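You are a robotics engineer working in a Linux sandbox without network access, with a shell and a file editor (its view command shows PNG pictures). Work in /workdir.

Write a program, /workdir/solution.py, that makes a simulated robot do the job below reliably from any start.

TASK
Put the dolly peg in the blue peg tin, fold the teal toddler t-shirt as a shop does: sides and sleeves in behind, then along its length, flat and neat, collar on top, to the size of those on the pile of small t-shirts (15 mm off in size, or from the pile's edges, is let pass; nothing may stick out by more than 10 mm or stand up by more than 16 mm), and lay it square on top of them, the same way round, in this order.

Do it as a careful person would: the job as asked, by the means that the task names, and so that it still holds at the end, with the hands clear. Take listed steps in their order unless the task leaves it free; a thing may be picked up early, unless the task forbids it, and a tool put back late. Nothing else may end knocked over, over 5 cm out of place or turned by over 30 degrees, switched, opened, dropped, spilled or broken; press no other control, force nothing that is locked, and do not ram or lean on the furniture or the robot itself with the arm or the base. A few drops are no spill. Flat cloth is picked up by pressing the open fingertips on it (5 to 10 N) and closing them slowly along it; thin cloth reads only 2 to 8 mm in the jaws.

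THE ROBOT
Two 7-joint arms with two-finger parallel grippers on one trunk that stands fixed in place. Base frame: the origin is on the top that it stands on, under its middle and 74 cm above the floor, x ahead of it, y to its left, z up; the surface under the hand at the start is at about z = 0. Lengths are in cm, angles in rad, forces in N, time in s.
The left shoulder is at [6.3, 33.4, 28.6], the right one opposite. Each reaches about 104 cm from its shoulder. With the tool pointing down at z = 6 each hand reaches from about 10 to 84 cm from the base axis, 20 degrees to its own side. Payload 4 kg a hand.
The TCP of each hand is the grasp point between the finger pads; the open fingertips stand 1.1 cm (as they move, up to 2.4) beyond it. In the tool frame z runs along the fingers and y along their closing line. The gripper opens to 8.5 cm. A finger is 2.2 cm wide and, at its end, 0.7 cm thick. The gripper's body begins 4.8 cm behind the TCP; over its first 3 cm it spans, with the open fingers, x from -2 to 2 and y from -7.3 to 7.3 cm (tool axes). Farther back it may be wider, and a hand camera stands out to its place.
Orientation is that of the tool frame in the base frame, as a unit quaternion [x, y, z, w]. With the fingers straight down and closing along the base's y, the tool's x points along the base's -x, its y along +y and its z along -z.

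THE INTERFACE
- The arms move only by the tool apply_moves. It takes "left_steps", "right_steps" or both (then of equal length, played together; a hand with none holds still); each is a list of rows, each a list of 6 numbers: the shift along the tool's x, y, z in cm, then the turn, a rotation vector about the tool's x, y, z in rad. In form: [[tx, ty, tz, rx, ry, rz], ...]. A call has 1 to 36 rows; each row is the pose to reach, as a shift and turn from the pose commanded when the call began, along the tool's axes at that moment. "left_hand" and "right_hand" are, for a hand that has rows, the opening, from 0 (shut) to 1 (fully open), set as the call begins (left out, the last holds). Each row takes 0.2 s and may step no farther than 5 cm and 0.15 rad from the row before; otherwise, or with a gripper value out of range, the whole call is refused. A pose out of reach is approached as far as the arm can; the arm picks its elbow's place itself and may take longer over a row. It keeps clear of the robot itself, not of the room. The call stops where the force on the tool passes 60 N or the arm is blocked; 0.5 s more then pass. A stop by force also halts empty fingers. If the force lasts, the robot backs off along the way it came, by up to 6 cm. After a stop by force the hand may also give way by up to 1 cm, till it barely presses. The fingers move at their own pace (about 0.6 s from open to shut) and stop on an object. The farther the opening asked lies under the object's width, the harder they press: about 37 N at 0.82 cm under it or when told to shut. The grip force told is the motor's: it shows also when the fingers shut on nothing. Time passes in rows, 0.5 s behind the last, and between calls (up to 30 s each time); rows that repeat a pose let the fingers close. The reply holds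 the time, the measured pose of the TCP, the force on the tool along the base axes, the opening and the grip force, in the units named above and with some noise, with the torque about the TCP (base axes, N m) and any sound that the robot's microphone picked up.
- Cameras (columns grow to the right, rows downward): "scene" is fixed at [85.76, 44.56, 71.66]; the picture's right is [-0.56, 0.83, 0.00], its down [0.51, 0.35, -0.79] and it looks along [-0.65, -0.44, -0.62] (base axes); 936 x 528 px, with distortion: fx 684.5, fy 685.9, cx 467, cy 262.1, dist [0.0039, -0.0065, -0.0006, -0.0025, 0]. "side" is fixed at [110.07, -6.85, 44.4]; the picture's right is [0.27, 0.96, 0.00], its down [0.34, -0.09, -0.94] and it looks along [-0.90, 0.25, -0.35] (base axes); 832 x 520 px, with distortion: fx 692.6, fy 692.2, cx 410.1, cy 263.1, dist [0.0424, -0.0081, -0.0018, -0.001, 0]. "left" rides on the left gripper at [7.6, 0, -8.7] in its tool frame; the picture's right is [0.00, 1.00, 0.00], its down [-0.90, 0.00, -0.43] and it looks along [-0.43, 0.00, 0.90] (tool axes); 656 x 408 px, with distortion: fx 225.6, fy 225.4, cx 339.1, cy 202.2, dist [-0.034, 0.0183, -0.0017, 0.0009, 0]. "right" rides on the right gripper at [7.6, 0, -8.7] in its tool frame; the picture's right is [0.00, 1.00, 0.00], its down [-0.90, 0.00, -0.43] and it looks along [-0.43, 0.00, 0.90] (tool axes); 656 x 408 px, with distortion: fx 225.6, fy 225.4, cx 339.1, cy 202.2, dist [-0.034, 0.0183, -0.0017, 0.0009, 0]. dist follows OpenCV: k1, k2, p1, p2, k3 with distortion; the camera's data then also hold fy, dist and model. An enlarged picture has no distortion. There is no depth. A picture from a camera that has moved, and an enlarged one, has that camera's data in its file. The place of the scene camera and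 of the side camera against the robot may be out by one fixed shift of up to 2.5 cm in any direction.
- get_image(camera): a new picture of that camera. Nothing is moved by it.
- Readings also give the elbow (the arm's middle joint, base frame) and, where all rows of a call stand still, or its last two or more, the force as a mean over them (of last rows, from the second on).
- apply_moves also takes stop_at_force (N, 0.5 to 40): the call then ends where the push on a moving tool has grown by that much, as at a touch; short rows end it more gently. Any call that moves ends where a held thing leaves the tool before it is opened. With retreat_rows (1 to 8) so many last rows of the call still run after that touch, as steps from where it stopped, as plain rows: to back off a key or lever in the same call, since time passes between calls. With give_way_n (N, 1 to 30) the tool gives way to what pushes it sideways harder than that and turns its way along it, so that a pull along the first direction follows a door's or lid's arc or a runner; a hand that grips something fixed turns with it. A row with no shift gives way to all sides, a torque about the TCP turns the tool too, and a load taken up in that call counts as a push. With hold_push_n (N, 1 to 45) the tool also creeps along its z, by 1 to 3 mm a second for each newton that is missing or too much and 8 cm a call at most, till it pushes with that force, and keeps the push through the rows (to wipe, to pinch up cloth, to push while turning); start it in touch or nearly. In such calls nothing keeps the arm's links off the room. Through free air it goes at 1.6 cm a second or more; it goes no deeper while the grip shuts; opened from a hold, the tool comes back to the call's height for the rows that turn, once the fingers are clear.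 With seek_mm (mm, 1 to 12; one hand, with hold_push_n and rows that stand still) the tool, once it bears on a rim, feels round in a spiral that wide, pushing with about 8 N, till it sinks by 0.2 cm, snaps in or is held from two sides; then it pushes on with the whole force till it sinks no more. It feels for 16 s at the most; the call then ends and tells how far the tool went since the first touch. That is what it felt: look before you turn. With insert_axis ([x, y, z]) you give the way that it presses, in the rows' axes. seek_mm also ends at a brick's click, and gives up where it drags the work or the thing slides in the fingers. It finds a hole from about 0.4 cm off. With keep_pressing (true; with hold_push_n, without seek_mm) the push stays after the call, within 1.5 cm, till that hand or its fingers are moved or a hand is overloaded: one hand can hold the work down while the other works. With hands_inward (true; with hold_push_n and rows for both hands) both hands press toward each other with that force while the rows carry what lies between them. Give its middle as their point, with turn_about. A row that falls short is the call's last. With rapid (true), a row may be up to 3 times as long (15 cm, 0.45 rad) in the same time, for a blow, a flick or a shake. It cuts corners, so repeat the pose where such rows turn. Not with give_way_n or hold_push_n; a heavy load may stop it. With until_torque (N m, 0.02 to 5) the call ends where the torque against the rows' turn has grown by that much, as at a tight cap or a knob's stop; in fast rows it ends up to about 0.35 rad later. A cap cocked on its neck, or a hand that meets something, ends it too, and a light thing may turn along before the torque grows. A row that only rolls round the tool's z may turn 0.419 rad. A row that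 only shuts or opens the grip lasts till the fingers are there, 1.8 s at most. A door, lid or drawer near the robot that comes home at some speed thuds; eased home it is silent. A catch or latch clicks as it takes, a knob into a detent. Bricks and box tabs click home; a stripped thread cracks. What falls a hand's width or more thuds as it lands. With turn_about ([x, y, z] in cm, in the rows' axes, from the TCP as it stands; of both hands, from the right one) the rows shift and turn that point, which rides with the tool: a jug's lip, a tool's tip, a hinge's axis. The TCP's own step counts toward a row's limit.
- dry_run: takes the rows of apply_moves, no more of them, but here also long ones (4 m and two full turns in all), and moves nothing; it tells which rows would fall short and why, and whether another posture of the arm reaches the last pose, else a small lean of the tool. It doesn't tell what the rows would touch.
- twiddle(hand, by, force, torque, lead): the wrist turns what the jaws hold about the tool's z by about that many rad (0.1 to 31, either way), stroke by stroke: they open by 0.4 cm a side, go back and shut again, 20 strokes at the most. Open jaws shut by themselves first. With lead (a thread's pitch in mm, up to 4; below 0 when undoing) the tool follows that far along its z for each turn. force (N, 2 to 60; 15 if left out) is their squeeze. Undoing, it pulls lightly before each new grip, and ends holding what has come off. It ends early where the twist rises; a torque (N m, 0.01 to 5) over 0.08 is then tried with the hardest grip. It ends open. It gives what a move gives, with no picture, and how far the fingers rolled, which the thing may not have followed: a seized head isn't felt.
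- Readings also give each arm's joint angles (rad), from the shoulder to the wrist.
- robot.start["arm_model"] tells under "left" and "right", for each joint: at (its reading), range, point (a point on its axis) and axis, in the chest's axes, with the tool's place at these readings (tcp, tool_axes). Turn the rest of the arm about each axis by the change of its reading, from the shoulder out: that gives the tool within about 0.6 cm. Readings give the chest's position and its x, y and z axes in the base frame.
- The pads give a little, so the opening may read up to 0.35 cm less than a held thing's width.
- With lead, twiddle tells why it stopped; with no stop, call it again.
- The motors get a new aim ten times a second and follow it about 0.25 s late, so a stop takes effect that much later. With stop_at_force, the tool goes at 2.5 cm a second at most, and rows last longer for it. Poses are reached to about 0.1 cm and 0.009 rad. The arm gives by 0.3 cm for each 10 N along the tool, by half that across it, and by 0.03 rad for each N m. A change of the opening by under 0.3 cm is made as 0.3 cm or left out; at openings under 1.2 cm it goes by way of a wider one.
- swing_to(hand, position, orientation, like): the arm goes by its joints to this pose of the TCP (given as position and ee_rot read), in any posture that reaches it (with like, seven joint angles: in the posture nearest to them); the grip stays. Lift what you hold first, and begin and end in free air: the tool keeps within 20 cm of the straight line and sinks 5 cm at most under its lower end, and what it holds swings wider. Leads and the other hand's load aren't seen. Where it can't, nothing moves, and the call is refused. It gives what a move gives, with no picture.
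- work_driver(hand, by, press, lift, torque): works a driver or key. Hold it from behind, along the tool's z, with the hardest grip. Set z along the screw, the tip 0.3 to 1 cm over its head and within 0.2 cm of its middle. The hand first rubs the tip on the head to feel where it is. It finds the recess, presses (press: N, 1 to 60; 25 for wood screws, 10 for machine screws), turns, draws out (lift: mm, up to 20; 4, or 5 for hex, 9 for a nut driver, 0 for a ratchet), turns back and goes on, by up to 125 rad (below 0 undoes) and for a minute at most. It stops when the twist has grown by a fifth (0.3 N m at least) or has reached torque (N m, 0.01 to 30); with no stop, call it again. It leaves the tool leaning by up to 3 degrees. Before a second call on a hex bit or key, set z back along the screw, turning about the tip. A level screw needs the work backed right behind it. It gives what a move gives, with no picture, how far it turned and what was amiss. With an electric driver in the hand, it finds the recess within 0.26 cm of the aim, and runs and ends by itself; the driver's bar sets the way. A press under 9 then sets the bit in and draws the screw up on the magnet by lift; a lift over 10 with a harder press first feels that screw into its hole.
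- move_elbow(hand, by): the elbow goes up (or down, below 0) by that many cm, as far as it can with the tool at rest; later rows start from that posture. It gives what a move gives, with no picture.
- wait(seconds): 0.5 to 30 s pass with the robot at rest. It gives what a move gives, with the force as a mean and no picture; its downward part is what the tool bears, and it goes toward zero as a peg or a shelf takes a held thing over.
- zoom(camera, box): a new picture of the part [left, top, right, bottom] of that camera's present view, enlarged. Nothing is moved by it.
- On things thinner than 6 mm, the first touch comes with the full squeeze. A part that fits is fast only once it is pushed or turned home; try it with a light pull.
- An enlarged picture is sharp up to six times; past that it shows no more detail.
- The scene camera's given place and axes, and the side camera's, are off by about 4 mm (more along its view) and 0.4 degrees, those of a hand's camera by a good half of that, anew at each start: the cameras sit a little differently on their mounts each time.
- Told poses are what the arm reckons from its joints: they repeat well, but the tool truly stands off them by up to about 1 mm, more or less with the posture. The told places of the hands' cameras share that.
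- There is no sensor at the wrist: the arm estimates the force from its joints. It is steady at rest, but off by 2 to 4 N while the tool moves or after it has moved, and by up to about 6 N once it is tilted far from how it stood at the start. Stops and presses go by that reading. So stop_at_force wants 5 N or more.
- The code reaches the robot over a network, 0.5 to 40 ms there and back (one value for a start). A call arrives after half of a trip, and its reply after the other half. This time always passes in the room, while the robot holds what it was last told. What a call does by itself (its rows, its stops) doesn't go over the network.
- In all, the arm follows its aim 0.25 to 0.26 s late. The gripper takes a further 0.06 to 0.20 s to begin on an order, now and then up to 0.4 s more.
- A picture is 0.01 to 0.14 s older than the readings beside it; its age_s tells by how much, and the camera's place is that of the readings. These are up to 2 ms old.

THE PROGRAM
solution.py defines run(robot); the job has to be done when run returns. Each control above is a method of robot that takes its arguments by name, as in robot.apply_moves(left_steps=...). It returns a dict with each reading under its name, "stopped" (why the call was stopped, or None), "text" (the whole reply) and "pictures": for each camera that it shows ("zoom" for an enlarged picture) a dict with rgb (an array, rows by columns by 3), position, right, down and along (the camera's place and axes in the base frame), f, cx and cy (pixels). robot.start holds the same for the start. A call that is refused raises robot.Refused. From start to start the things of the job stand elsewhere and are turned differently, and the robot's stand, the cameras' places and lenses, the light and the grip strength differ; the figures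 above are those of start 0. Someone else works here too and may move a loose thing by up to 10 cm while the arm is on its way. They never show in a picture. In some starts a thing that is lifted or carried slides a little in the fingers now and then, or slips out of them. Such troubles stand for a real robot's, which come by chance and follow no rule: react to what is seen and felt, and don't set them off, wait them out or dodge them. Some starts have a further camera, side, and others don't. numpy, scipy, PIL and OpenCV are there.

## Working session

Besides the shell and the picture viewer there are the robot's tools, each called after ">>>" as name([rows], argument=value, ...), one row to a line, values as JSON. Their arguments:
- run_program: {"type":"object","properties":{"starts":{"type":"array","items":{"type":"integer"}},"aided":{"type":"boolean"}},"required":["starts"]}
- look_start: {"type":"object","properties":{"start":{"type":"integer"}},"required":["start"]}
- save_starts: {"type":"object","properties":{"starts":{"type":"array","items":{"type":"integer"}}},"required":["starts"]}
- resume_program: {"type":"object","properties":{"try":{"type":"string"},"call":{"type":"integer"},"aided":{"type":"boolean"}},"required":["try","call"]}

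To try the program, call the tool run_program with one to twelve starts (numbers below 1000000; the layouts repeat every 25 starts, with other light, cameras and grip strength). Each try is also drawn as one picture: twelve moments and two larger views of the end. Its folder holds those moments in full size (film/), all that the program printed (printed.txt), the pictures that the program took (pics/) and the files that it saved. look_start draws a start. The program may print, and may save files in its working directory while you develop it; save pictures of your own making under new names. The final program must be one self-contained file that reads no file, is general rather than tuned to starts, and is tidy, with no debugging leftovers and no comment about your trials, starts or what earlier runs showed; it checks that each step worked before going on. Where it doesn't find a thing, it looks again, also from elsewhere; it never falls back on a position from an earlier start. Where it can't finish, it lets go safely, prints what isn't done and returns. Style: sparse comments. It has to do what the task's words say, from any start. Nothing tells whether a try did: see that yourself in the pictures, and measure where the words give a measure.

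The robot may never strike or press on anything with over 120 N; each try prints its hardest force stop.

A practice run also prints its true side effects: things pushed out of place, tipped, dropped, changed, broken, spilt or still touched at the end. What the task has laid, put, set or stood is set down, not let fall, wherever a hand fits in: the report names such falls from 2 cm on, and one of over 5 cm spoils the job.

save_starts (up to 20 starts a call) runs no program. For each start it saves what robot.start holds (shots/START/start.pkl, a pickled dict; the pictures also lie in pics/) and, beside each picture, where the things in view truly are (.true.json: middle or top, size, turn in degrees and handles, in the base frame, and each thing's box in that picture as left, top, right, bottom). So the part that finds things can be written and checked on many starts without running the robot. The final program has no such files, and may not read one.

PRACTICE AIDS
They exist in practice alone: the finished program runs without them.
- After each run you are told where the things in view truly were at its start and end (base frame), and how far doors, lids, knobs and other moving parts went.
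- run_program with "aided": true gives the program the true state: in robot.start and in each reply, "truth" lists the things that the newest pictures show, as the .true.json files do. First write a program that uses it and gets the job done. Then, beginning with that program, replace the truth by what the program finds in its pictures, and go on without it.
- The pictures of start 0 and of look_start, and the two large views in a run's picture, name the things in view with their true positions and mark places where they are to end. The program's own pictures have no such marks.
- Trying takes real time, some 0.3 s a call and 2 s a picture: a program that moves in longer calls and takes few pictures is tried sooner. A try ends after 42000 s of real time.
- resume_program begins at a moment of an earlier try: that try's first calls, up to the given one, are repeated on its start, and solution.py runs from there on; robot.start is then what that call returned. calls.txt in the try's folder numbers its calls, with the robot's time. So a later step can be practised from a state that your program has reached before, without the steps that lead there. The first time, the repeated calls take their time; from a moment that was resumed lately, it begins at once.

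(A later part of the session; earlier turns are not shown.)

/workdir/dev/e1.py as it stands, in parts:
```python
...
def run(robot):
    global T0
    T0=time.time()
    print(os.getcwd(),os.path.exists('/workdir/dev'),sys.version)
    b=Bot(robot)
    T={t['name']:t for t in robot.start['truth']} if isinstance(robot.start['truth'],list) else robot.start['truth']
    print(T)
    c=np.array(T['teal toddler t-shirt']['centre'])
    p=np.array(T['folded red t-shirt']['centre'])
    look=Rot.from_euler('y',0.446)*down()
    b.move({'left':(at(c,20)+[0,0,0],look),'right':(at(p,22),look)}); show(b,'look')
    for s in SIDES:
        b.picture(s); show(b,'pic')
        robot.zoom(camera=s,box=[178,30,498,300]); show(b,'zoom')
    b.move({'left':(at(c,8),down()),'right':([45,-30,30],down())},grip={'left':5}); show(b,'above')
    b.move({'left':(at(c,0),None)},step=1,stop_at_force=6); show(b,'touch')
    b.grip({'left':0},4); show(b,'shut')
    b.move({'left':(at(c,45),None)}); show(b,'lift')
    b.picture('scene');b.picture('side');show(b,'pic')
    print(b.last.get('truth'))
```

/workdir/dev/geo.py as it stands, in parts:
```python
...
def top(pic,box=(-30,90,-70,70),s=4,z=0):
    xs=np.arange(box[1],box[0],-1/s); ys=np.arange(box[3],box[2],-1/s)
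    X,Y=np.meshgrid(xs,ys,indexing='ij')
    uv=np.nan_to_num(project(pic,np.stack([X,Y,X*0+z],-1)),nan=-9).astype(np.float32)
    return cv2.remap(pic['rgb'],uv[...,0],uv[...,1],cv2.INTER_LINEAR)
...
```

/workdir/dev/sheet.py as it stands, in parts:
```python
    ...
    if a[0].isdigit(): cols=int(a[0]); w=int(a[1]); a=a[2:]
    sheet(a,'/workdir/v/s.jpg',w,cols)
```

```bash
cd /workdir; grep -v "tee \[" runs/009_start111/log.txt | cut -c1-330; grep -h -A2 -E "reach|STOP" runs/009_start1*/log.txt | grep -v "tee \[" | cut -c1-220 | grep -v "^--" | grep -vE "\] (in|up)|stopped" | head -20
```

```text
{'left': (array([45.82, -3.85, 36.32,  0.  ,  0.  ,  0.  ]), [0.668, 0.586, -0.169, 0.878, 0.094, 1.684, 2.342]), 'right': (array([ 40.77, -63.25,  27.72,   6.28,   0.  ,  -0.  ]), [-0.604, 0.386, 0.169, 1.475, -0.066, 1.286, -2.363])}
[    5r   7.6s] swing  | l [33.4, 27.0, 47.4] w8.53 g0.0 F[0.4, -1.5, -0.7] | r [40.8, -63.2, 27.7] w8.53 g0.1 F[-0.2, -0.1, 0.1]
[33.42 26.99 47.42  2.93  0.29 -0.06] [0.173, -0.276, -0.023, 1.592, -0.01, 1.525, 0.019]
[   12r  15.1s] swing  | l [33.4, 27.0, 47.4] w8.53 g0.0 F[0.3, -1.5, -0.7] | r [33.4, -27.1, 47.5] w8.53 g0.1 F[0.5, -2.2, -1.7]
[ 33.44 -27.05  47.45   3.35   0.29   0.06] [0.168, -0.276, -0.024, 1.59, -0.012, 1.527, 0.019]
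[   16r  17.6s] b  | l [47.3, 41.0, 45.5] w8.53 g0.1 F[0.7, -0.9, 0.7] | r [38.4, -3.1, 47.4] w8.53 g0.1 F[-0.5, -2.2, 0.0]
[   21r  21.2s] pile  | l [40.0, 50.0, 32.0] w8.53 g0.0 F[-0.7, -2.7, 0.0] | r [22.5, -43.8, 32.2] w8.53 g0.0 F[0.4, -0.9, 1.3]
[   25r  23.2s] pile  | l [40.0, 49.9, 32.0] w8.53 g0.0 F[-0.8, -2.8, 0.0] | r [31.9, -50.0, 34.6] w8.53 g0.0 F[1.9, -1.7, -0.1]
[   29r  25.3s] both  | l [40.0, 49.9, 32.0] w8.53 g0.0 F[-0.8, -2.8, 0.0] | r [40.1, -20.9, 32.3] w8.53 g0.1 F[-1.9, -2.0, 0.9]
[   34r  28.5s] hover  | l [40.0, 49.9, 32.0] w8.53 g0.1 F[-0.8, -2.8, 0.1] | r [38.2, -21.7, 14.0] w4.07 g0.0 F[0.0, -0.2, 0.2]
[ 38.3  -21.7   14.     2.41   0.     0.  ] [ 38.22 -21.67  13.97   2.41  -0.     0.  ] [0.438, 0.321, 0.133, 2.1, -0.066, 0.726, -0.997]
[   37r  30.0s] down  | l [40.0, 49.9, 32.0] w8.53 g0.1 F[-1.1, -2.8, -0.1] | r [38.2, -21.6, 2.7] w4.28 g0.2 F[-0.7, -1.4, 2.7]
[   44r  35.5s] shut  | l [40.0, 49.9, 32.0] w8.53 g0.1 F[-1.1, -2.8, -0.1] | r [38.4, -21.6, 2.9] w2.21 g30.7 F[0.8, -1.1, 5.4]
[   46r  37.1s] over tin  | l [40.0, 49.9, 32.0] w8.53 g0.0 F[-1.0, -2.8, -0.1] | r [48.1, -18.4, 16.0] w1.01 g0.1 F[-0.8, -1.2, 0.1]
[   49r  40.2s] in STOP  | l [40.0, 49.9, 32.0] w8.53 g0.0 F[-0.9, -2.8, 0.0] | r [48.1, -19.4, 2.9] w1.01 g0.0 F[-0.4, -0.3, 2.3]
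[   52r  43.2s] up  | l [40.0, 49.9, 32.0] w8.53 g0.0 F[-0.9, -2.7, 0.0] | r [48.1, -19.6, 17.9] w2.6 g0.0 F[0.3, -1.7, -0.4]
        right hand out of reach, approached as far as the arm can: row 3 (row 3: joint 6 at its end (1 is at the shoulder); short by 0.7 cm and 0.017 rad)
[   29r  26.6s] both  | l [45.0, 16.3, 32.2] w8.51 g0.0 F[0.1, 0.4, 0.2] | r [40.2, -49.9, 32.0] w8.51 g0.0 F[-1.0, 0.0, -1.3]
        right hand out of reach, approached as far as the arm can: row 3 (row 3: joint 6 at its end (1 is at the shoulder); short by 1.4 cm and 0.035 rad)
[   31r  25.8s] both  | l [46.7, 21.7, 32.2] w8.52 g0.2 F[-0.8, -0.7, -1.0] | r [39.9, -49.9, 32.1] w8.52 g0.1 F[0.5, 0.1, -0.8]
```

>>> run_program(starts=[113,114,115,116,117,119,120,121,122,123,124,112], aided=true)

```text
start 113: the program ran to its end; ended at 41 s after 28 calls; force stops 0; side effects: none; picture: runs/010_start113/film.png
truly, at the start (base frame, cm): dolly peg middle [41.9, 39.6, 0.8], turned 73.0 degrees; peg tin top [20.1, 53.4, 0.4], turned 77.0 degrees; teal toddler t-shirt middle [25.1, 13.1, 2.3], its own corners (two of the hem, then the upper outer ends) [[33.9, 11.1, 0.2], [30.2, 19.4, 1.5], [23.9, 23.5, 1.1], [23.8, 2.5, 0.1]], the middle of its top edge [16.9, 20.8, 1.5], 24% lying open; folded red t-shirt middle [50.1, 20.2, 3.0], turned 13.0 degrees; folded cream t-shirt middle [50.8, 20.3, 1.0], turned 10.0 degrees; blue peg tin middle [20.1, 53.4, 1.8], turned 77.0 degrees
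truly, at the end (base frame, cm): dolly peg middle [20.2, 53.3, 1.2], turned 77.0 degrees; peg tin top [20.1, 53.4, 0.4], turned 77.0 degrees; teal toddler t-shirt middle [25.1, 13.1, 2.3], its own corners (two of the hem, then the upper outer ends) [[33.9, 11.1, 0.2], [30.2, 19.4, 1.5], [23.9, 23.5, 1.1], [23.8, 2.5, 0.1]], the middle of its top edge [16.9, 20.8, 1.5], 24% lying open; blue peg tin middle [20.1, 53.4, 1.8], turned 77.0 degrees

start 114: the program ran to its end; ended at 38 s after 28 calls; force stops 0; side effects: none; picture: runs/010_start114/film.png
truly, at the start (base frame, cm): dolly peg middle [42.7, -6.4, 0.8], turned -51.0 degrees; peg tin top [48.3, 6.8, 0.4], turned -13.0 degrees; teal toddler t-shirt middle [16.7, 5.7, 2.3], its own corners (two of the hem, then the upper outer ends) [[14.0, -3.1, 0.2], [22.6, 0.2, 1.5], [27.1, 6.2, 1.1], [6.1, 7.6, 0.1]], the middle of its top edge [24.9, 13.4, 1.5], 24% lying open; folded red t-shirt middle [29.3, -15.7, 3.0], turned -50.0 degrees; folded cream t-shirt middle [30.1, -15.9, 1.0], turned -52.0 degrees; blue peg tin middle [48.3, 6.8, 1.8], turned -13.0 degrees
truly, at the end (base frame, cm): dolly peg middle [48.5, 7.0, 1.2], turned -13.0 degrees; peg tin top [48.3, 6.8, 0.4], turned -13.0 degrees; teal toddler t-shirt middle [16.7, 5.7, 2.3], its own corners (two of the hem, then the upper outer ends) [[14.0, -3.1, 0.2], [22.6, 0.2, 1.5], [27.1, 6.2, 1.1], [6.1, 7.6, 0.1]], the middle of its top edge [24.9, 13.4, 1.5], 24% lying open; blue peg tin middle [48.3, 6.8, 1.8], turned -13.0 degrees; folded red t-shirt middle [29.3, -15.7, 3.0], turned -50.0 degrees; folded cream t-shirt middle [30.1, -15.9, 1.0], turned -52.0 degrees

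start 115: the program ran to its end; ended at 40 s after 28 calls; force stops 0; side effects: none; picture: runs/010_start115/film.png
truly, at the start (base frame, cm): dolly peg middle [51.4, 11.8, 0.8], turned -138.0 degrees; peg tin top [52.6, 25.9, 0.4], turned -14.0 degrees; teal toddler t-shirt middle [15.0, 0.8, 2.3], its own corners (two of the hem, then the upper outer ends) [[20.5, -6.5, 0.2], [23.0, 2.3, 1.5], [20.8, 9.5, 1.1], [7.2, -6.5, 0.1]], the middle of its top edge [13.7, 12.0, 1.5], 24% lying open; folded red t-shirt middle [46.5, -17.4, 3.0], turned -1.0 degrees; folded cream t-shirt middle [47.2, -16.8, 1.0], turned -4.0 degrees; blue peg tin middle [52.6, 25.9, 1.8], turned -14.0 degrees
truly, at the end (base frame, cm): dolly peg middle [52.6, 26.1, 1.2], turned 166.0 degrees; peg tin top [52.6, 25.9, 0.4], turned -14.0 degrees; teal toddler t-shirt middle [15.0, 0.8, 2.3], its own corners (two of the hem, then the upper outer ends) [[20.5, -6.5, 0.2], [23.0, 2.3, 1.5], [20.8, 9.5, 1.1], [7.2, -6.5, 0.1]], the middle of its top edge [13.7, 12.0, 1.5], 24% lying open; blue peg tin middle [52.6, 25.9, 1.8], turned -14.0 degrees; folded red t-shirt middle [46.5, -17.4, 3.0], turned -1.0 degrees

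start 116: the program ran to its end; ended at 38 s after 28 calls; force stops 0; side effects: none; picture: runs/010_start116/film.png
truly, at the start (base frame, cm): dolly peg middle [47.5, -3.6, 0.8], turned 141.0 degrees; peg tin top [53.0, 8.3, 0.4], turned -73.0 degrees; teal toddler t-shirt middle [10.7, 12.6, 2.3], its own corners (two of the hem, then the upper outer ends) [[7.4, 4.2, 0.2], [16.2, 6.7, 1.5], [21.1, 12.3, 1.1], [0.4, 15.4, 0.1]], the middle of its top edge [19.5, 19.7, 1.5], 24% lying open; folded red t-shirt middle [25.8, -12.7, 3.0], turned -30.0 degrees; folded cream t-shirt middle [26.4, -12.3, 1.0], turned -32.0 degrees; blue peg tin middle [53.0, 8.3, 1.8], turned -73.0 degrees
truly, at the end (base frame, cm): dolly peg middle [53.0, 8.2, 1.2], turned 107.0 degrees; peg tin top [53.0, 8.3, 0.4], turned -73.0 degrees; teal toddler t-shirt middle [10.7, 12.6, 2.3], its own corners (two of the hem, then the upper outer ends) [[7.4, 4.2, 0.2], [16.2, 6.7, 1.5], [21.1, 12.3, 1.1], [0.4, 15.4, 0.1]], the middle of its top edge [19.5, 19.7, 1.5], 24% lying open; blue peg tin middle [53.0, 8.3, 1.8], turned -73.0 degrees; folded red t-shirt middle [25.8, -12.7, 3.0], turned -30.0 degrees; folded cream t-shirt middle [26.4, -12.3, 1.0], turned -32.0 degrees

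start 117: the program ran to its end; ended at 41 s after 28 calls; force stops 0; side effects: none; picture: runs/010_start117/film.png
truly, at the start (base frame, cm): dolly peg middle [40.7, -11.6, 0.8], turned -38.0 degrees; peg tin top [40.7, 2.8, 0.4], turned 115.0 degrees; teal toddler t-shirt middle [15.0, 8.9, 2.3], its own corners (two of the hem, then the upper outer ends) [[11.1, 0.7, 0.2], [20.1, 2.6, 1.5], [25.4, 7.9, 1.1], [4.9, 12.4, 0.1]], the middle of its top edge [24.3, 15.3, 1.5], 24% lying open; blue peg tin middle [40.7, 2.8, 1.8], turned 115.0 degrees; folded red t-shirt middle [19.4, -14.5, 3.0], turned -59.0 degrees; folded cream t-shirt middle [20.1, -15.0, 1.0], turned -61.0 degrees
truly, at the end (base frame, cm): dolly peg middle [40.6, 3.1, 1.2], turned 115.0 degrees; peg tin top [40.7, 2.8, 0.4], turned 115.0 degrees; teal toddler t-shirt middle [15.0, 8.9, 2.3], its own corners (two of the hem, then the upper outer ends) [[11.1, 0.7, 0.2], [20.1, 2.6, 1.5], [25.4, 7.9, 1.1], [4.9, 12.4, 0.1]], the middle of its top edge [24.3, 15.3, 1.5], 24% lying open; blue peg tin middle [40.7, 2.8, 1.8], turned 115.0 degrees; folded red t-shirt middle [19.4, -14.5, 3.0], turned -59.0 degrees; folded cream t-shirt middle [20.1, -15.0, 1.0], turned -61.0 degrees

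start 119: the program ran to its end; ended at 38 s after 28 calls; force stops 0; side effects: none; picture: runs/010_start119/film.png
truly, at the start (base frame, cm): dolly peg middle [37.0, -7.7, 0.8], turned -21.0 degrees; peg tin top [58.1, 3.8, 0.4], turned -53.0 degrees; teal toddler t-shirt middle [18.0, 6.9, 2.3], its own corners (two of the hem, then the upper outer ends) [[12.1, 0.0, 0.2], [21.3, -0.5, 1.5], [27.8, 3.2, 1.1], [9.1, 13.0, 0.1]], the middle of its top edge [28.6, 10.7, 1.5], 24% lying open; folded red t-shirt middle [22.4, -19.3, 3.0], turned -80.0 degrees; folded cream t-shirt middle [22.5, -20.1, 1.0], turned -83.0 degrees; blue peg tin middle [58.1, 3.8, 1.8], turned -53.0 degrees
truly, at the end (base frame, cm): dolly peg middle [58.2, 3.9, 1.2], turned -54.0 degrees; peg tin top [58.1, 3.8, 0.4], turned -53.0 degrees; teal toddler t-shirt middle [18.0, 6.9, 2.3], its own corners (two of the hem, then the upper outer ends) [[12.1, 0.0, 0.2], [21.3, -0.5, 1.5], [27.8, 3.2, 1.1], [9.1, 13.0, 0.1]], the middle of its top edge [28.6, 10.7, 1.5], 24% lying open; blue peg tin middle [58.1, 3.8, 1.8], turned -53.0 degrees; folded red t-shirt middle [22.4, -19.3, 3.0], turned -80.0 degrees

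start 120: the program ran to its end; ended at 40 s after 28 calls; force stops 0; side effects: none; picture: runs/010_start120/film.png
truly, at the start (base frame, cm): dolly peg middle [48.1, 3.8, 0.8], turned 28.0 degrees; peg tin top [42.1, 18.6, 0.4], turned 180.0 degrees; teal toddler t-shirt middle [21.3, 2.5, 2.3], its own corners (two of the hem, then the upper outer ends) [[22.8, -6.5, 0.2], [29.0, 0.2, 1.5], [30.4, 7.6, 1.1], [11.0, -0.4, 0.1]], the middle of its top edge [25.3, 13.1, 1.5], 24% lying open; folded red t-shirt middle [41.7, -13.4, 3.0], turned 2.0 degrees; folded cream t-shirt middle [42.3, -12.7, 1.0], turned 0.0 degrees; blue peg tin middle [42.1, 18.6, 1.8], turned 180.0 degrees
truly, at the end (base frame, cm): dolly peg middle [42.0, 18.8, 1.2], turned 0.0 degrees; peg tin top [42.1, 18.6, 0.4], turned 180.0 degrees; teal toddler t-shirt middle [21.3, 2.5, 2.3], its own corners (two of the hem, then the upper outer ends) [[22.8, -6.5, 0.2], [29.0, 0.2, 1.5], [30.4, 7.6, 1.1], [11.0, -0.4, 0.1]], the middle of its top edge [25.3, 13.1, 1.5], 24% lying open; blue peg tin middle [42.1, 18.6, 1.8], turned 180.0 degrees; folded red t-shirt middle [41.7, -13.4, 3.0], turned 2.0 degrees; folded cream t-shirt middle [42.3, -12.7, 1.0], turned 0.0 degrees

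start 121: the program ran to its end; ended at 35 s after 28 calls; force stops 0; side effects: none; picture: runs/010_start121/film.png
truly, at the start (base frame, cm): dolly peg middle [40.4, -29.4, 0.8], turned -100.0 degrees; peg tin top [53.4, -24.9, 0.4], turned -126.0 degrees; teal toddler t-shirt middle [25.6, -4.5, 2.3], its own corners (two of the hem, then the upper outer ends) [[18.2, -9.8, 0.2], [27.0, -12.5, 1.5], [34.2, -10.5, 1.1], [18.4, 3.4, 0.1]], the middle of its top edge [36.8, -3.4, 1.5], 24% lying open; blue peg tin middle [53.4, -24.9, 1.8], turned -126.0 degrees; folded red t-shirt middle [24.7, -25.3, 3.0], turned -101.0 degrees; folded cream t-shirt middle [24.9, -26.1, 1.0], turned -104.0 degrees
truly, at the end (base frame, cm): dolly peg middle [53.4, -24.8, 1.2], turned -125.0 degrees; peg tin top [53.4, -24.9, 0.4], turned -126.0 degrees; teal toddler t-shirt middle [25.6, -4.5, 2.3], its own corners (two of the hem, then the upper outer ends) [[18.2, -9.8, 0.2], [27.0, -12.5, 1.5], [34.2, -10.5, 1.1], [18.4, 3.4, 0.1]], the middle of its top edge [36.8, -3.4, 1.5], 24% lying open; blue peg tin middle [53.4, -24.9, 1.8], turned -126.0 degrees; green tape gun middle [32.9, 39.2, 2.9], turned 5.0 degrees; folded red t-shirt middle [24.7, -25.3, 3.0], turned -101.0 degrees; brown carton right top flap middle [38.0, 58.0, 0.4], turned to -0.0 degrees (shut 90.0, open 0.0); folded cream t-shirt middle [24.9, -26.1, 1.0], turned -104.0 degrees; brown carton back top flap middle [38.4, 61.5, 1.1], turned to 0.0 degrees (shut 90.0, open 0.0); brown carton right wall middle [29.5, 58.0, 0.4], turned to 2.0 degrees (shut 90.0, open 0.0); brown carton back wall middle [29.5, 61.5, 1.1], turned to 178.0 degrees (shut 90.0, open 0.0); brown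 carton right bottom flap middle [21.0, 58.0, 0.4], turned to -0.0 degrees (shut 90.0, open 0.0); brown carton back bottom flap middle [20.6, 61.5, 1.1], turned to 0.0 degrees (shut 90.0, open 0.0); brown carton front top flap middle [38.4, 76.5, 0.2], turned to 0.0 degrees (shut 90.0, open 0.0); brown carton left top flap middle [38.0, 80.0, 0.8], turned to 0.0 degrees (shut 90.0, open 0.0); brown carton left wall middle [29.5, 80.0, 0.8], turned to 2.0 degrees (shut 90.0, open 0.0)
truly, parts that move: brown carton right top flap turns from 90 (shut) to 0 (open) degrees: -0 at the start, -0 to -0 on the way, -0 at the end; brown carton back top flap turns from 90 (shut) to 0 (open) degrees: 0 at the start, 0 to 0 on the way, 0 at the end; brown carton right wall turns from 90 (shut) to 0 (open) degrees: 2 at the start, 2 to 2 on the way, 2 at the end; brown carton back wall turns from 90 (shut) to 0 (open) degrees: 178 at the start, 178 to 178 on the way, 178 at the end; brown carton right bottom flap turns from 90 (shut) to 0 (open) degrees: -0 at the start, -0 to -0 on the way, -0 at the end; brown carton back bottom flap turns from 90 (shut) to 0 (open) degrees: 0 at the start, 0 to 0 on the way, 0 at the end; brown carton front top flap turns from 90 (shut) to 0 (open) degrees: 0 at the start, 0 to 0 on the way, 0 at the end; brown carton left top flap turns from 90 (shut) to 0 (open) degrees: 0 at the start, 0 to 0 on the way, 0 at the end

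start 122: the program ran to its end; ended at 41 s after 28 calls; force stops 0; side effects: none; picture: runs/010_start122/film.png
truly, at the start (base frame, cm): dolly peg middle [45.1, -41.7, 0.8], turned -78.0 degrees; peg tin top [48.9, -27.7, 0.4], turned -93.0 degrees; teal toddler t-shirt middle [34.9, -8.0, 2.3], its own corners (two of the hem, then the upper outer ends) [[26.0, -10.0, 0.2], [33.0, -15.9, 1.5], [40.4, -16.8, 1.1], [31.4, 2.1, 0.1]], the middle of its top edge [45.6, -11.4, 1.5], 24% lying open; folded red t-shirt middle [25.8, -36.1, 3.0], turned -94.0 degrees; folded cream t-shirt middle [26.3, -36.8, 1.0], turned -96.0 degrees; blue peg tin middle [48.9, -27.7, 1.8], turned -93.0 degrees
truly, at the end (base frame, cm): dolly peg middle [48.9, -27.8, 1.2], turned 87.0 degrees; peg tin top [48.9, -27.7, 0.4], turned -93.0 degrees; teal toddler t-shirt middle [34.9, -8.0, 2.3], its own corners (two of the hem, then the upper outer ends) [[26.0, -10.0, 0.2], [33.0, -15.9, 1.5], [40.4, -16.8, 1.1], [31.4, 2.1, 0.1]], the middle of its top edge [45.6, -11.4, 1.5], 24% lying open; blue peg tin middle [48.9, -27.7, 1.8], turned -93.0 degrees; folded red t-shirt middle [25.8, -36.1, 3.0], turned -94.0 degrees; folded cream t-shirt middle [26.3, -36.8, 1.0], turned -96.0 degrees; brown carton back top flap middle [38.4, 56.5, 1.1], turned to 0.0 degrees (shut 90.0, open 0.0); brown carton right top flap middle [38.0, 53.0, 0.4], turned to -0.0 degrees (shut 90.0, open 0.0); green tape gun middle [32.9, 34.2, 2.9], turned 5.0 degrees; brown carton back wall middle [29.5, 56.5, 1.1], turned to 178.0 degrees (shut 90.0, open 0.0); brown carton right wall middle [29.5, 53.0, 0.4], turned to 2.0 degrees (shut 90.0, open 0.0); brown carton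 right bottom flap middle [21.0, 53.0, 0.4], turned to -0.0 degrees (shut 90.0, open 0.0); brown carton back bottom flap middle [20.6, 56.5, 1.1], turned to 0.0 degrees (shut 90.0, open 0.0); brown carton front top flap middle [38.4, 71.5, 0.2], turned to 0.0 degrees (shut 90.0, open 0.0); brown carton left top flap middle [38.0, 75.0, 0.8], turned to 0.0 degrees (shut 90.0, open 0.0); brown carton left wall middle [29.5, 75.0, 0.8], turned to 2.0 degrees (shut 90.0, open 0.0)
truly, parts that move: brown carton back top flap turns from 90 (shut) to 0 (open) degrees: 0 at the start, 0 to 0 on the way, 0 at the end; brown carton right top flap turns from 90 (shut) to 0 (open) degrees: -0 at the start, -0 to -0 on the way, -0 at the end; brown carton back wall turns from 90 (shut) to 0 (open) degrees: 178 at the start, 178 to 178 on the way, 178 at the end; brown carton right wall turns from 90 (shut) to 0 (open) degrees: 2 at the start, 2 to 2 on the way, 2 at the end; brown carton right bottom flap turns from 90 (shut) to 0 (open) degrees: -0 at the start, -0 to -0 on the way, -0 at the end; brown carton back bottom flap turns from 90 (shut) to 0 (open) degrees: 0 at the start, 0 to 0 on the way, 0 at the end; brown carton front top flap turns from 90 (shut) to 0 (open) degrees: 0 at the start, 0 to 0 on the way, 0 at the end; brown carton left top flap turns from 90 (shut) to 0 (open) degrees: 0 at the start, 0 to 0 on the way, 0 at the end

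start 123: the program ran to its end; ended at 40 s after 28 calls; force stops 0; side effects: none; picture: runs/010_start123/film.png
truly, at the start (base frame, cm): dolly peg middle [54.6, 8.0, 0.8], turned -157.0 degrees; peg tin top [53.7, 21.1, 0.4], turned -35.0 degrees; teal toddler t-shirt middle [20.0, 6.4, 2.3], its own corners (two of the hem, then the upper outer ends) [[25.5, -0.9, 0.2], [28.0, 7.9, 1.5], [25.8, 15.1, 1.1], [12.2, -0.9, 0.1]], the middle of its top edge [18.7, 17.6, 1.5], 24% lying open; folded red t-shirt middle [49.5, -14.0, 3.0], turned 2.0 degrees; folded cream t-shirt middle [50.2, -13.3, 1.0], turned 0.0 degrees; blue peg tin middle [53.7, 21.1, 1.8], turned -35.0 degrees
truly, at the end (base frame, cm): dolly peg middle [53.6, 21.3, 1.2], turned 145.0 degrees; peg tin top [53.7, 21.1, 0.4], turned -35.0 degrees; teal toddler t-shirt middle [20.0, 6.4, 2.3], its own corners (two of the hem, then the upper outer ends) [[25.5, -0.9, 0.2], [28.0, 7.9, 1.5], [25.8, 15.1, 1.1], [12.2, -0.9, 0.1]], the middle of its top edge [18.7, 17.6, 1.5], 24% lying open; blue peg tin middle [53.7, 21.1, 1.8], turned -35.0 degrees; folded red t-shirt middle [49.5, -14.0, 3.0], turned 2.0 degrees; folded cream t-shirt middle [50.2, -13.3, 1.0], turned 0.0 degrees

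start 124: the program ran to its end; ended at 38 s after 28 calls; force stops 0; side effects: none; picture: runs/010_start124/film.png
truly, at the start (base frame, cm): dolly peg middle [46.0, -41.2, 0.8], turned -105.0 degrees; peg tin top [57.6, -29.2, 0.4], turned -126.0 degrees; teal toddler t-shirt middle [38.6, -4.1, 2.3], its own corners (two of the hem, then the upper outer ends) [[29.5, -3.7, 0.2], [34.8, -11.2, 1.5], [41.8, -14.0, 1.1], [37.8, 6.7, 0.1]], the middle of its top edge [48.1, -10.0, 1.5], 24% lying open; folded red t-shirt middle [28.3, -29.4, 3.0], turned -61.0 degrees; folded cream t-shirt middle [29.0, -29.6, 1.0], turned -64.0 degrees; blue peg tin middle [57.6, -29.2, 1.8], turned -126.0 degrees
truly, at the end (base frame, cm): dolly peg middle [57.5, -29.2, 1.2], turned -126.0 degrees; peg tin top [57.6, -29.2, 0.4], turned -126.0 degrees; teal toddler t-shirt middle [38.6, -4.1, 2.3], its own corners (two of the hem, then the upper outer ends) [[29.5, -3.7, 0.2], [34.8, -11.2, 1.5], [41.8, -14.0, 1.1], [37.8, 6.7, 0.1]], the middle of its top edge [48.1, -10.0, 1.5], 24% lying open; blue peg tin middle [57.6, -29.2, 1.8], turned -126.0 degrees; brown carton back top flap middle [43.4, 56.5, 1.1], turned to 0.0 degrees (shut 90.0, open 0.0); brown carton back wall middle [34.5, 56.5, 1.1], turned to 178.0 degrees (shut 90.0, open 0.0); brown carton right wall middle [34.5, 53.0, 0.4], turned to 2.0 degrees (shut 90.0, open 0.0); folded red t-shirt middle [28.3, -29.4, 3.0], turned -61.0 degrees; green tape gun middle [37.9, 34.2, 2.9], turned 5.0 degrees; folded cream t-shirt middle [29.0, -29.6, 1.0], turned -64.0 degrees; brown carton right bottom flap middle [26.0, 53.0, 0.4], turned to -0.0 degrees (shut 90.0, open 0.0); brown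 carton back bottom flap middle [25.6, 56.5, 1.1], turned to 0.0 degrees (shut 90.0, open 0.0); brown carton front top flap middle [43.4, 71.5, 0.2], turned to 0.0 degrees (shut 90.0, open 0.0); brown carton left top flap middle [43.0, 75.0, 0.8], turned to 0.0 degrees (shut 90.0, open 0.0); brown carton left wall middle [34.5, 75.0, 0.8], turned to 2.0 degrees (shut 90.0, open 0.0); brown carton front bottom flap middle [25.6, 71.5, 0.2], turned to 0.0 degrees (shut 90.0, open 0.0)
truly, parts that move: brown carton back top flap turns from 90 (shut) to 0 (open) degrees: 0 at the start, 0 to 0 on the way, 0 at the end; brown carton right top flap turns from 90 (shut) to 0 (open) degrees: -0 at the start, -0 to -0 on the way, -0 at the end; brown carton back wall turns from 90 (shut) to 0 (open) degrees: 178 at the start, 178 to 178 on the way, 178 at the end; brown carton right wall turns from 90 (shut) to 0 (open) degrees: 2 at the start, 2 to 2 on the way, 2 at the end; brown carton right bottom flap turns from 90 (shut) to 0 (open) degrees: -0 at the start, -0 to -0 on the way, -0 at the end; brown carton back bottom flap turns from 90 (shut) to 0 (open) degrees: 0 at the start, 0 to 0 on the way, 0 at the end; brown carton front top flap turns from 90 (shut) to 0 (open) degrees: 0 at the start, 0 to 0 on the way, 0 at the end; brown carton left top flap turns from 90 (shut) to 0 (open) degrees: 0 at the start, 0 to 0 on the way, 0 at the end

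start 112: the program ran to its end; ended at 39 s after 28 calls; force stops 0; side effects: none; picture: runs/010_start112/film.png
truly, at the start (base frame, cm): dolly peg middle [47.3, -39.7, 0.8], turned -67.0 degrees; peg tin top [59.9, -29.5, 0.4], turned -115.0 degrees; teal toddler t-shirt middle [38.8, -4.7, 2.3], its own corners (two of the hem, then the upper outer ends) [[30.9, -9.2, 0.2], [39.3, -12.7, 1.5], [46.7, -11.5, 1.1], [32.5, 4.0, 0.1]], the middle of its top edge [50.1, -4.8, 1.5], 24% lying open; folded red t-shirt middle [29.1, -31.1, 3.0], turned -59.0 degrees; folded cream t-shirt middle [29.8, -31.5, 1.0], turned -61.0 degrees; blue peg tin middle [59.9, -29.5, 1.8], turned -115.0 degrees
truly, at the end (base frame, cm): dolly peg middle [59.7, -29.3, 1.2], turned 65.0 degrees; peg tin top [59.9, -29.5, 0.4], turned -115.0 degrees; teal toddler t-shirt middle [38.8, -4.7, 2.3], its own corners (two of the hem, then the upper outer ends) [[30.9, -9.2, 0.2], [39.3, -12.7, 1.5], [46.7, -11.5, 1.1], [32.5, 4.0, 0.1]], the middle of its top edge [50.1, -4.8, 1.5], 24% lying open; blue peg tin middle [59.9, -29.5, 1.8], turned -115.0 degrees; brown carton back top flap middle [43.4, 56.5, 1.1], turned to 0.0 degrees (shut 90.0, open 0.0); brown carton right top flap middle [43.0, 53.0, 0.4], turned to -0.0 degrees (shut 90.0, open 0.0); brown carton back wall middle [34.5, 56.5, 1.1], turned to 178.0 degrees (shut 90.0, open 0.0); green tape gun middle [37.9, 34.2, 2.9], turned 5.0 degrees; folded red t-shirt middle [29.1, -31.1, 3.0], turned -59.0 degrees; folded cream t-shirt middle [29.8, -31.5, 1.0], turned -61.0 degrees; brown carton back bottom flap middle [25.6, 56.5, 1.1], turned to 0.0 degrees (shut 90.0, open 0.0); brown carton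 front top flap middle [43.4, 71.5, 0.2], turned to 0.0 degrees (shut 90.0, open 0.0); brown carton left top flap middle [43.0, 75.0, 0.8], turned to 0.0 degrees (shut 90.0, open 0.0); brown carton left wall middle [34.5, 75.0, 0.8], turned to 2.0 degrees (shut 90.0, open 0.0); brown carton front bottom flap middle [25.6, 71.5, 0.2], turned to 0.0 degrees (shut 90.0, open 0.0); brown carton left bottom flap middle [26.0, 75.0, 0.8], turned to 0.0 degrees (shut 90.0, open 0.0)
truly, parts that move: brown carton back top flap turns from 90 (shut) to 0 (open) degrees: 0 at the start, 0 to 0 on the way, 0 at the end; brown carton right top flap turns from 90 (shut) to 0 (open) degrees: -0 at the start, -0 to -0 on the way, -0 at the end; brown carton back wall turns from 90 (shut) to 0 (open) degrees: 178 at the start, 178 to 178 on the way, 178 at the end; brown carton right wall turns from 90 (shut) to 0 (open) degrees: 2 at the start, 2 to 2 on the way, 2 at the end; brown carton right bottom flap turns from 90 (shut) to 0 (open) degrees: -0 at the start, -0 to -0 on the way, -0 at the end; brown carton back bottom flap turns from 90 (shut) to 0 (open) degrees: 0 at the start, 0 to 0 on the way, 0 at the end; brown carton front top flap turns from 90 (shut) to 0 (open) degrees: 0 at the start, 0 to 0 on the way, 0 at the end; brown carton left top flap turns from 90 (shut) to 0 (open) degrees: 0 at the start, 0 to 0 on the way, 0 at the end
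```

```bash
cd /workdir; cat > dev/sv.py <<'E'
import sys,glob,pickle; sys.path.insert(0,'/workdir/dev')
from geo import *
def runs():
    R={}
    for f in glob.glob('/workdir/runs/0[01][09]_start1*/out.pkl'):
        R[int(f.split('start')[1][:3])-100]=f
    return dict(sorted(R.items()))
def load(s): return pickle.load(open(runs()[s],'rb'))
E
cat > /tmp/a.py <<'E'
import sys; sys.path.insert(0,'/workdir/dev')
from sv import *
ims=[]
for s in runs():
    o=load(s); box=(-15,85,-70,70); k=2.8
    a,b=top(o['a_left'],box,k),top(o['a_right'],box,k)
    w=a.shape[1]//2
    im=np.hstack([a[:,:w],b[:,w:]])[:,:,::-1].copy()
    for x in range(0,81,20):
        for y in range(-60,61,20): cv2.circle(im,(int((70-y)*k),int((85-x)*k)),1,(255,255,255),-1)
    cv2.putText(im,str(s),(3,16),0,.6,(0,255,255),2); ims.append(im)
cv2.imwrite('/workdir/v/s.jpg',np.vstack([np.hstack(ims[i:i+4]) for i in range(0,24,4)]),[1,88])
E
python3 /tmp/a.py
```

```text
(no output)
```

View /workdir/v/s.jpg

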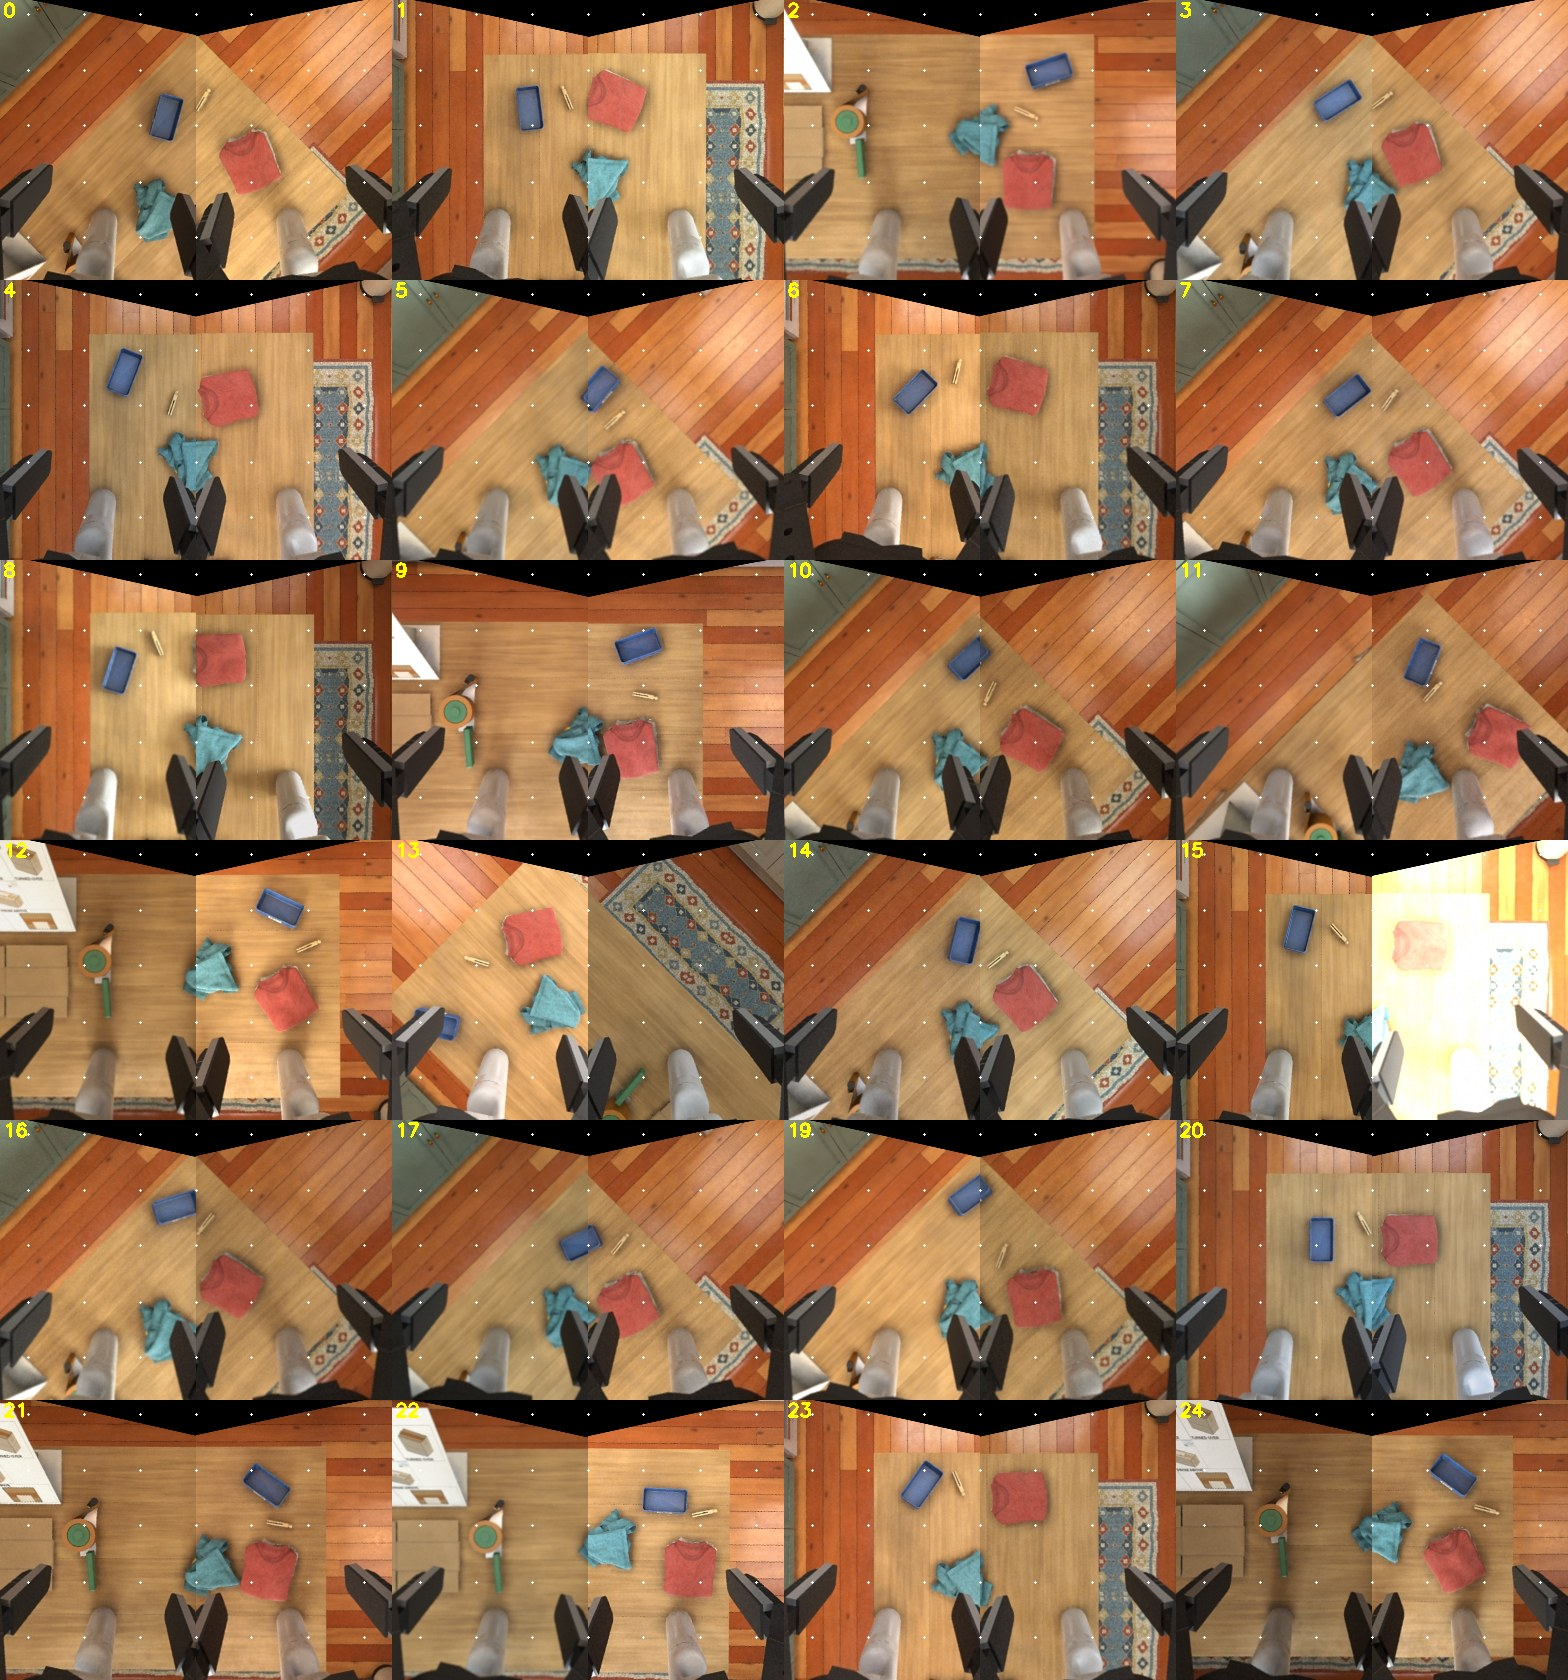

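```bash
cd /workdir; cat > /tmp/a.py <<'E'
import sys; sys.path.insert(0,'/workdir/dev')
from sv import *
for s in runs():
    o=load(s)
    print(s,' '.join(f"{k}:{np.median(v['rgb'][...,1]):.0f}/{(v['rgb'].min(2)>245).mean():.2f}" for k,v in o.items() if 'rgb' in v and k in('a_left','a_right','b_left','b_right','pile0','pile1','both','peg1')))
o=load(15); p=load(11); q=load(13)
L=[o['a_right'],o['b_right'],o['pile0'],p['a_right'],p['peg0'],p['peg1'],q['pile0'],p['tin1'],p['pile0']]
L=[cv2.resize(x['rgb'][:,:,::-1],(560,348)) for x in L]
cv2.imwrite('/workdir/v/s.jpg',np.vstack([np.hstack(L[i:i+3]) for i in range(0,9,3)]),[1,88])
print({k:v for k,v in o['a_right'].items() if k!='rgb'})
E
python3 /tmp/a.py
```

```text
0 a_left:90/0.00 a_right:126/0.00 b_left:88/0.00 b_right:114/0.00 pile0:163/0.00 pile1:140/0.00 both:109/0.00 peg1:93/0.00
1 a_left:116/0.00 a_right:134/0.00 b_left:125/0.00 b_right:129/0.01 pile0:170/0.00 pile1:158/0.00 both:125/0.00 peg1:140/0.00
2 a_left:121/0.07 a_right:132/0.00 b_left:116/0.08 b_right:114/0.00 pile0:130/0.00 pile1:140/0.00 both:127/0.00 peg1:124/0.00
3 a_left:116/0.00 a_right:125/0.00 b_left:102/0.00 b_right:127/0.00 pile0:146/0.00 pile1:145/0.00 both:113/0.00 peg1:112/0.00
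4 a_left:107/0.00 a_right:121/0.00 b_left:120/0.00 b_right:114/0.00 pile0:149/0.00 pile1:144/0.00 both:135/0.00 peg1:124/0.00
5 a_left:110/0.00 a_right:126/0.00 b_left:114/0.00 b_right:123/0.00 pile0:148/0.00 pile1:132/0.00 both:146/0.00 peg1:131/0.00
6 a_left:126/0.00 a_right:104/0.00 b_left:122/0.00 b_right:106/0.00 pile0:144/0.00 pile1:146/0.00 both:130/0.00 peg1:120/0.00
7 a_left:108/0.00 a_right:124/0.00 b_left:102/0.00 b_right:124/0.00 pile0:134/0.00 pile1:143/0.00 both:101/0.00 peg1:109/0.00
8 a_left:130/0.00 a_right:93/0.00 b_left:126/0.00 b_right:88/0.00 pile0:138/0.00 pile1:125/0.00 both:137/0.00 peg1:124/0.02
9 a_left:120/0.04 a_right:124/0.00 b_left:92/0.02 b_right:118/0.00 pile0:155/0.00 pile1:141/0.00 both:136/0.00 peg1:117/0.00
10 a_left:103/0.00 a_right:99/0.00 b_left:108/0.00 b_right:107/0.00 pile0:131/0.00 pile1:135/0.00 both:99/0.00 peg1:106/0.00
11 a_left:102/0.00 a_right:94/0.00 b_left:97/0.00 b_right:107/0.01 pile0:140/0.00 pile1:129/0.00 both:110/0.00 peg1:106/0.00
12 a_left:105/0.00 a_right:128/0.00 b_left:91/0.00 b_right:134/0.00 pile0:142/0.00 pile1:146/0.00 both:131/0.00 peg1:123/0.00
13 a_left:154/0.00 a_right:98/0.00 b_left:125/0.00 b_right:84/0.00 pile0:140/0.00 pile1:143/0.00 both:132/0.00 peg1:145/0.00
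14 a_left:103/0.00 a_right:129/0.00 b_left:111/0.00 b_right:130/0.00 pile0:141/0.00 pile1:140/0.00 both:116/0.00 peg1:119/0.00
15 a_left:115/0.00 a_right:253/0.20 b_left:102/0.00 b_right:253/0.25 pile0:255/0.40 pile1:255/0.25 both:112/0.00 peg1:127/0.00
16 a_left:109/0.00 a_right:96/0.00 b_left:98/0.00 b_right:102/0.00 pile0:113/0.00 pile1:128/0.00 both:109/0.00 peg1:121/0.00
17 a_left:99/0.00 a_right:108/0.00 b_left:106/0.00 b_right:108/0.00 pile0:124/0.00 pile1:126/0.00 both:109/0.00 peg1:112/0.00
19 a_left:118/0.00 a_right:109/0.00 b_left:117/0.00 b_right:110/0.00 pile0:127/0.00 pile1:127/0.00 both:118/0.00 peg1:121/0.00
20 a_left:115/0.00 a_right:110/0.00 b_left:112/0.00 b_right:103/0.00 pile0:156/0.00 pile1:153/0.00 both:120/0.00 peg1:148/0.00
21 a_left:110/0.00 a_right:112/0.00 b_left:94/0.00 b_right:106/0.00 pile0:126/0.00 pile1:118/0.00 both:118/0.00 peg1:100/0.00
22 a_left:122/0.01 a_right:144/0.00 b_left:110/0.03 b_right:122/0.00 pile0:143/0.00 pile1:144/0.00 both:142/0.00 peg1:133/0.00
23 a_left:120/0.00 a_right:112/0.00 b_left:113/0.00 b_right:109/0.00 pile0:138/0.00 pile1:143/0.00 both:133/0.00 peg1:137/0.00
24 a_left:85/0.00 a_right:106/0.00 b_left:80/0.00 b_right:97/0.00 pile0:116/0.00 pile1:120/0.00 both:98/0.00 peg1:94/0.00
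{'position': array([ 38.04, -25.9 ,  57.93]), 'right': array([ 0.2166, -0.9762, -0.0061]), 'down': array([-0.9659, -0.2152,  0.1443]), 'along': array([-0.1422, -0.0254, -0.9895]), 'f': 225.6, 'cx': 339.1, 'cy': 202.2, 'fy': 225.4, 'dist': array([-0.034 ,  0.0183, -0.0017,  0.0009,  0.    ]), 'model': 'radial', 'age_s': 0.105}
```

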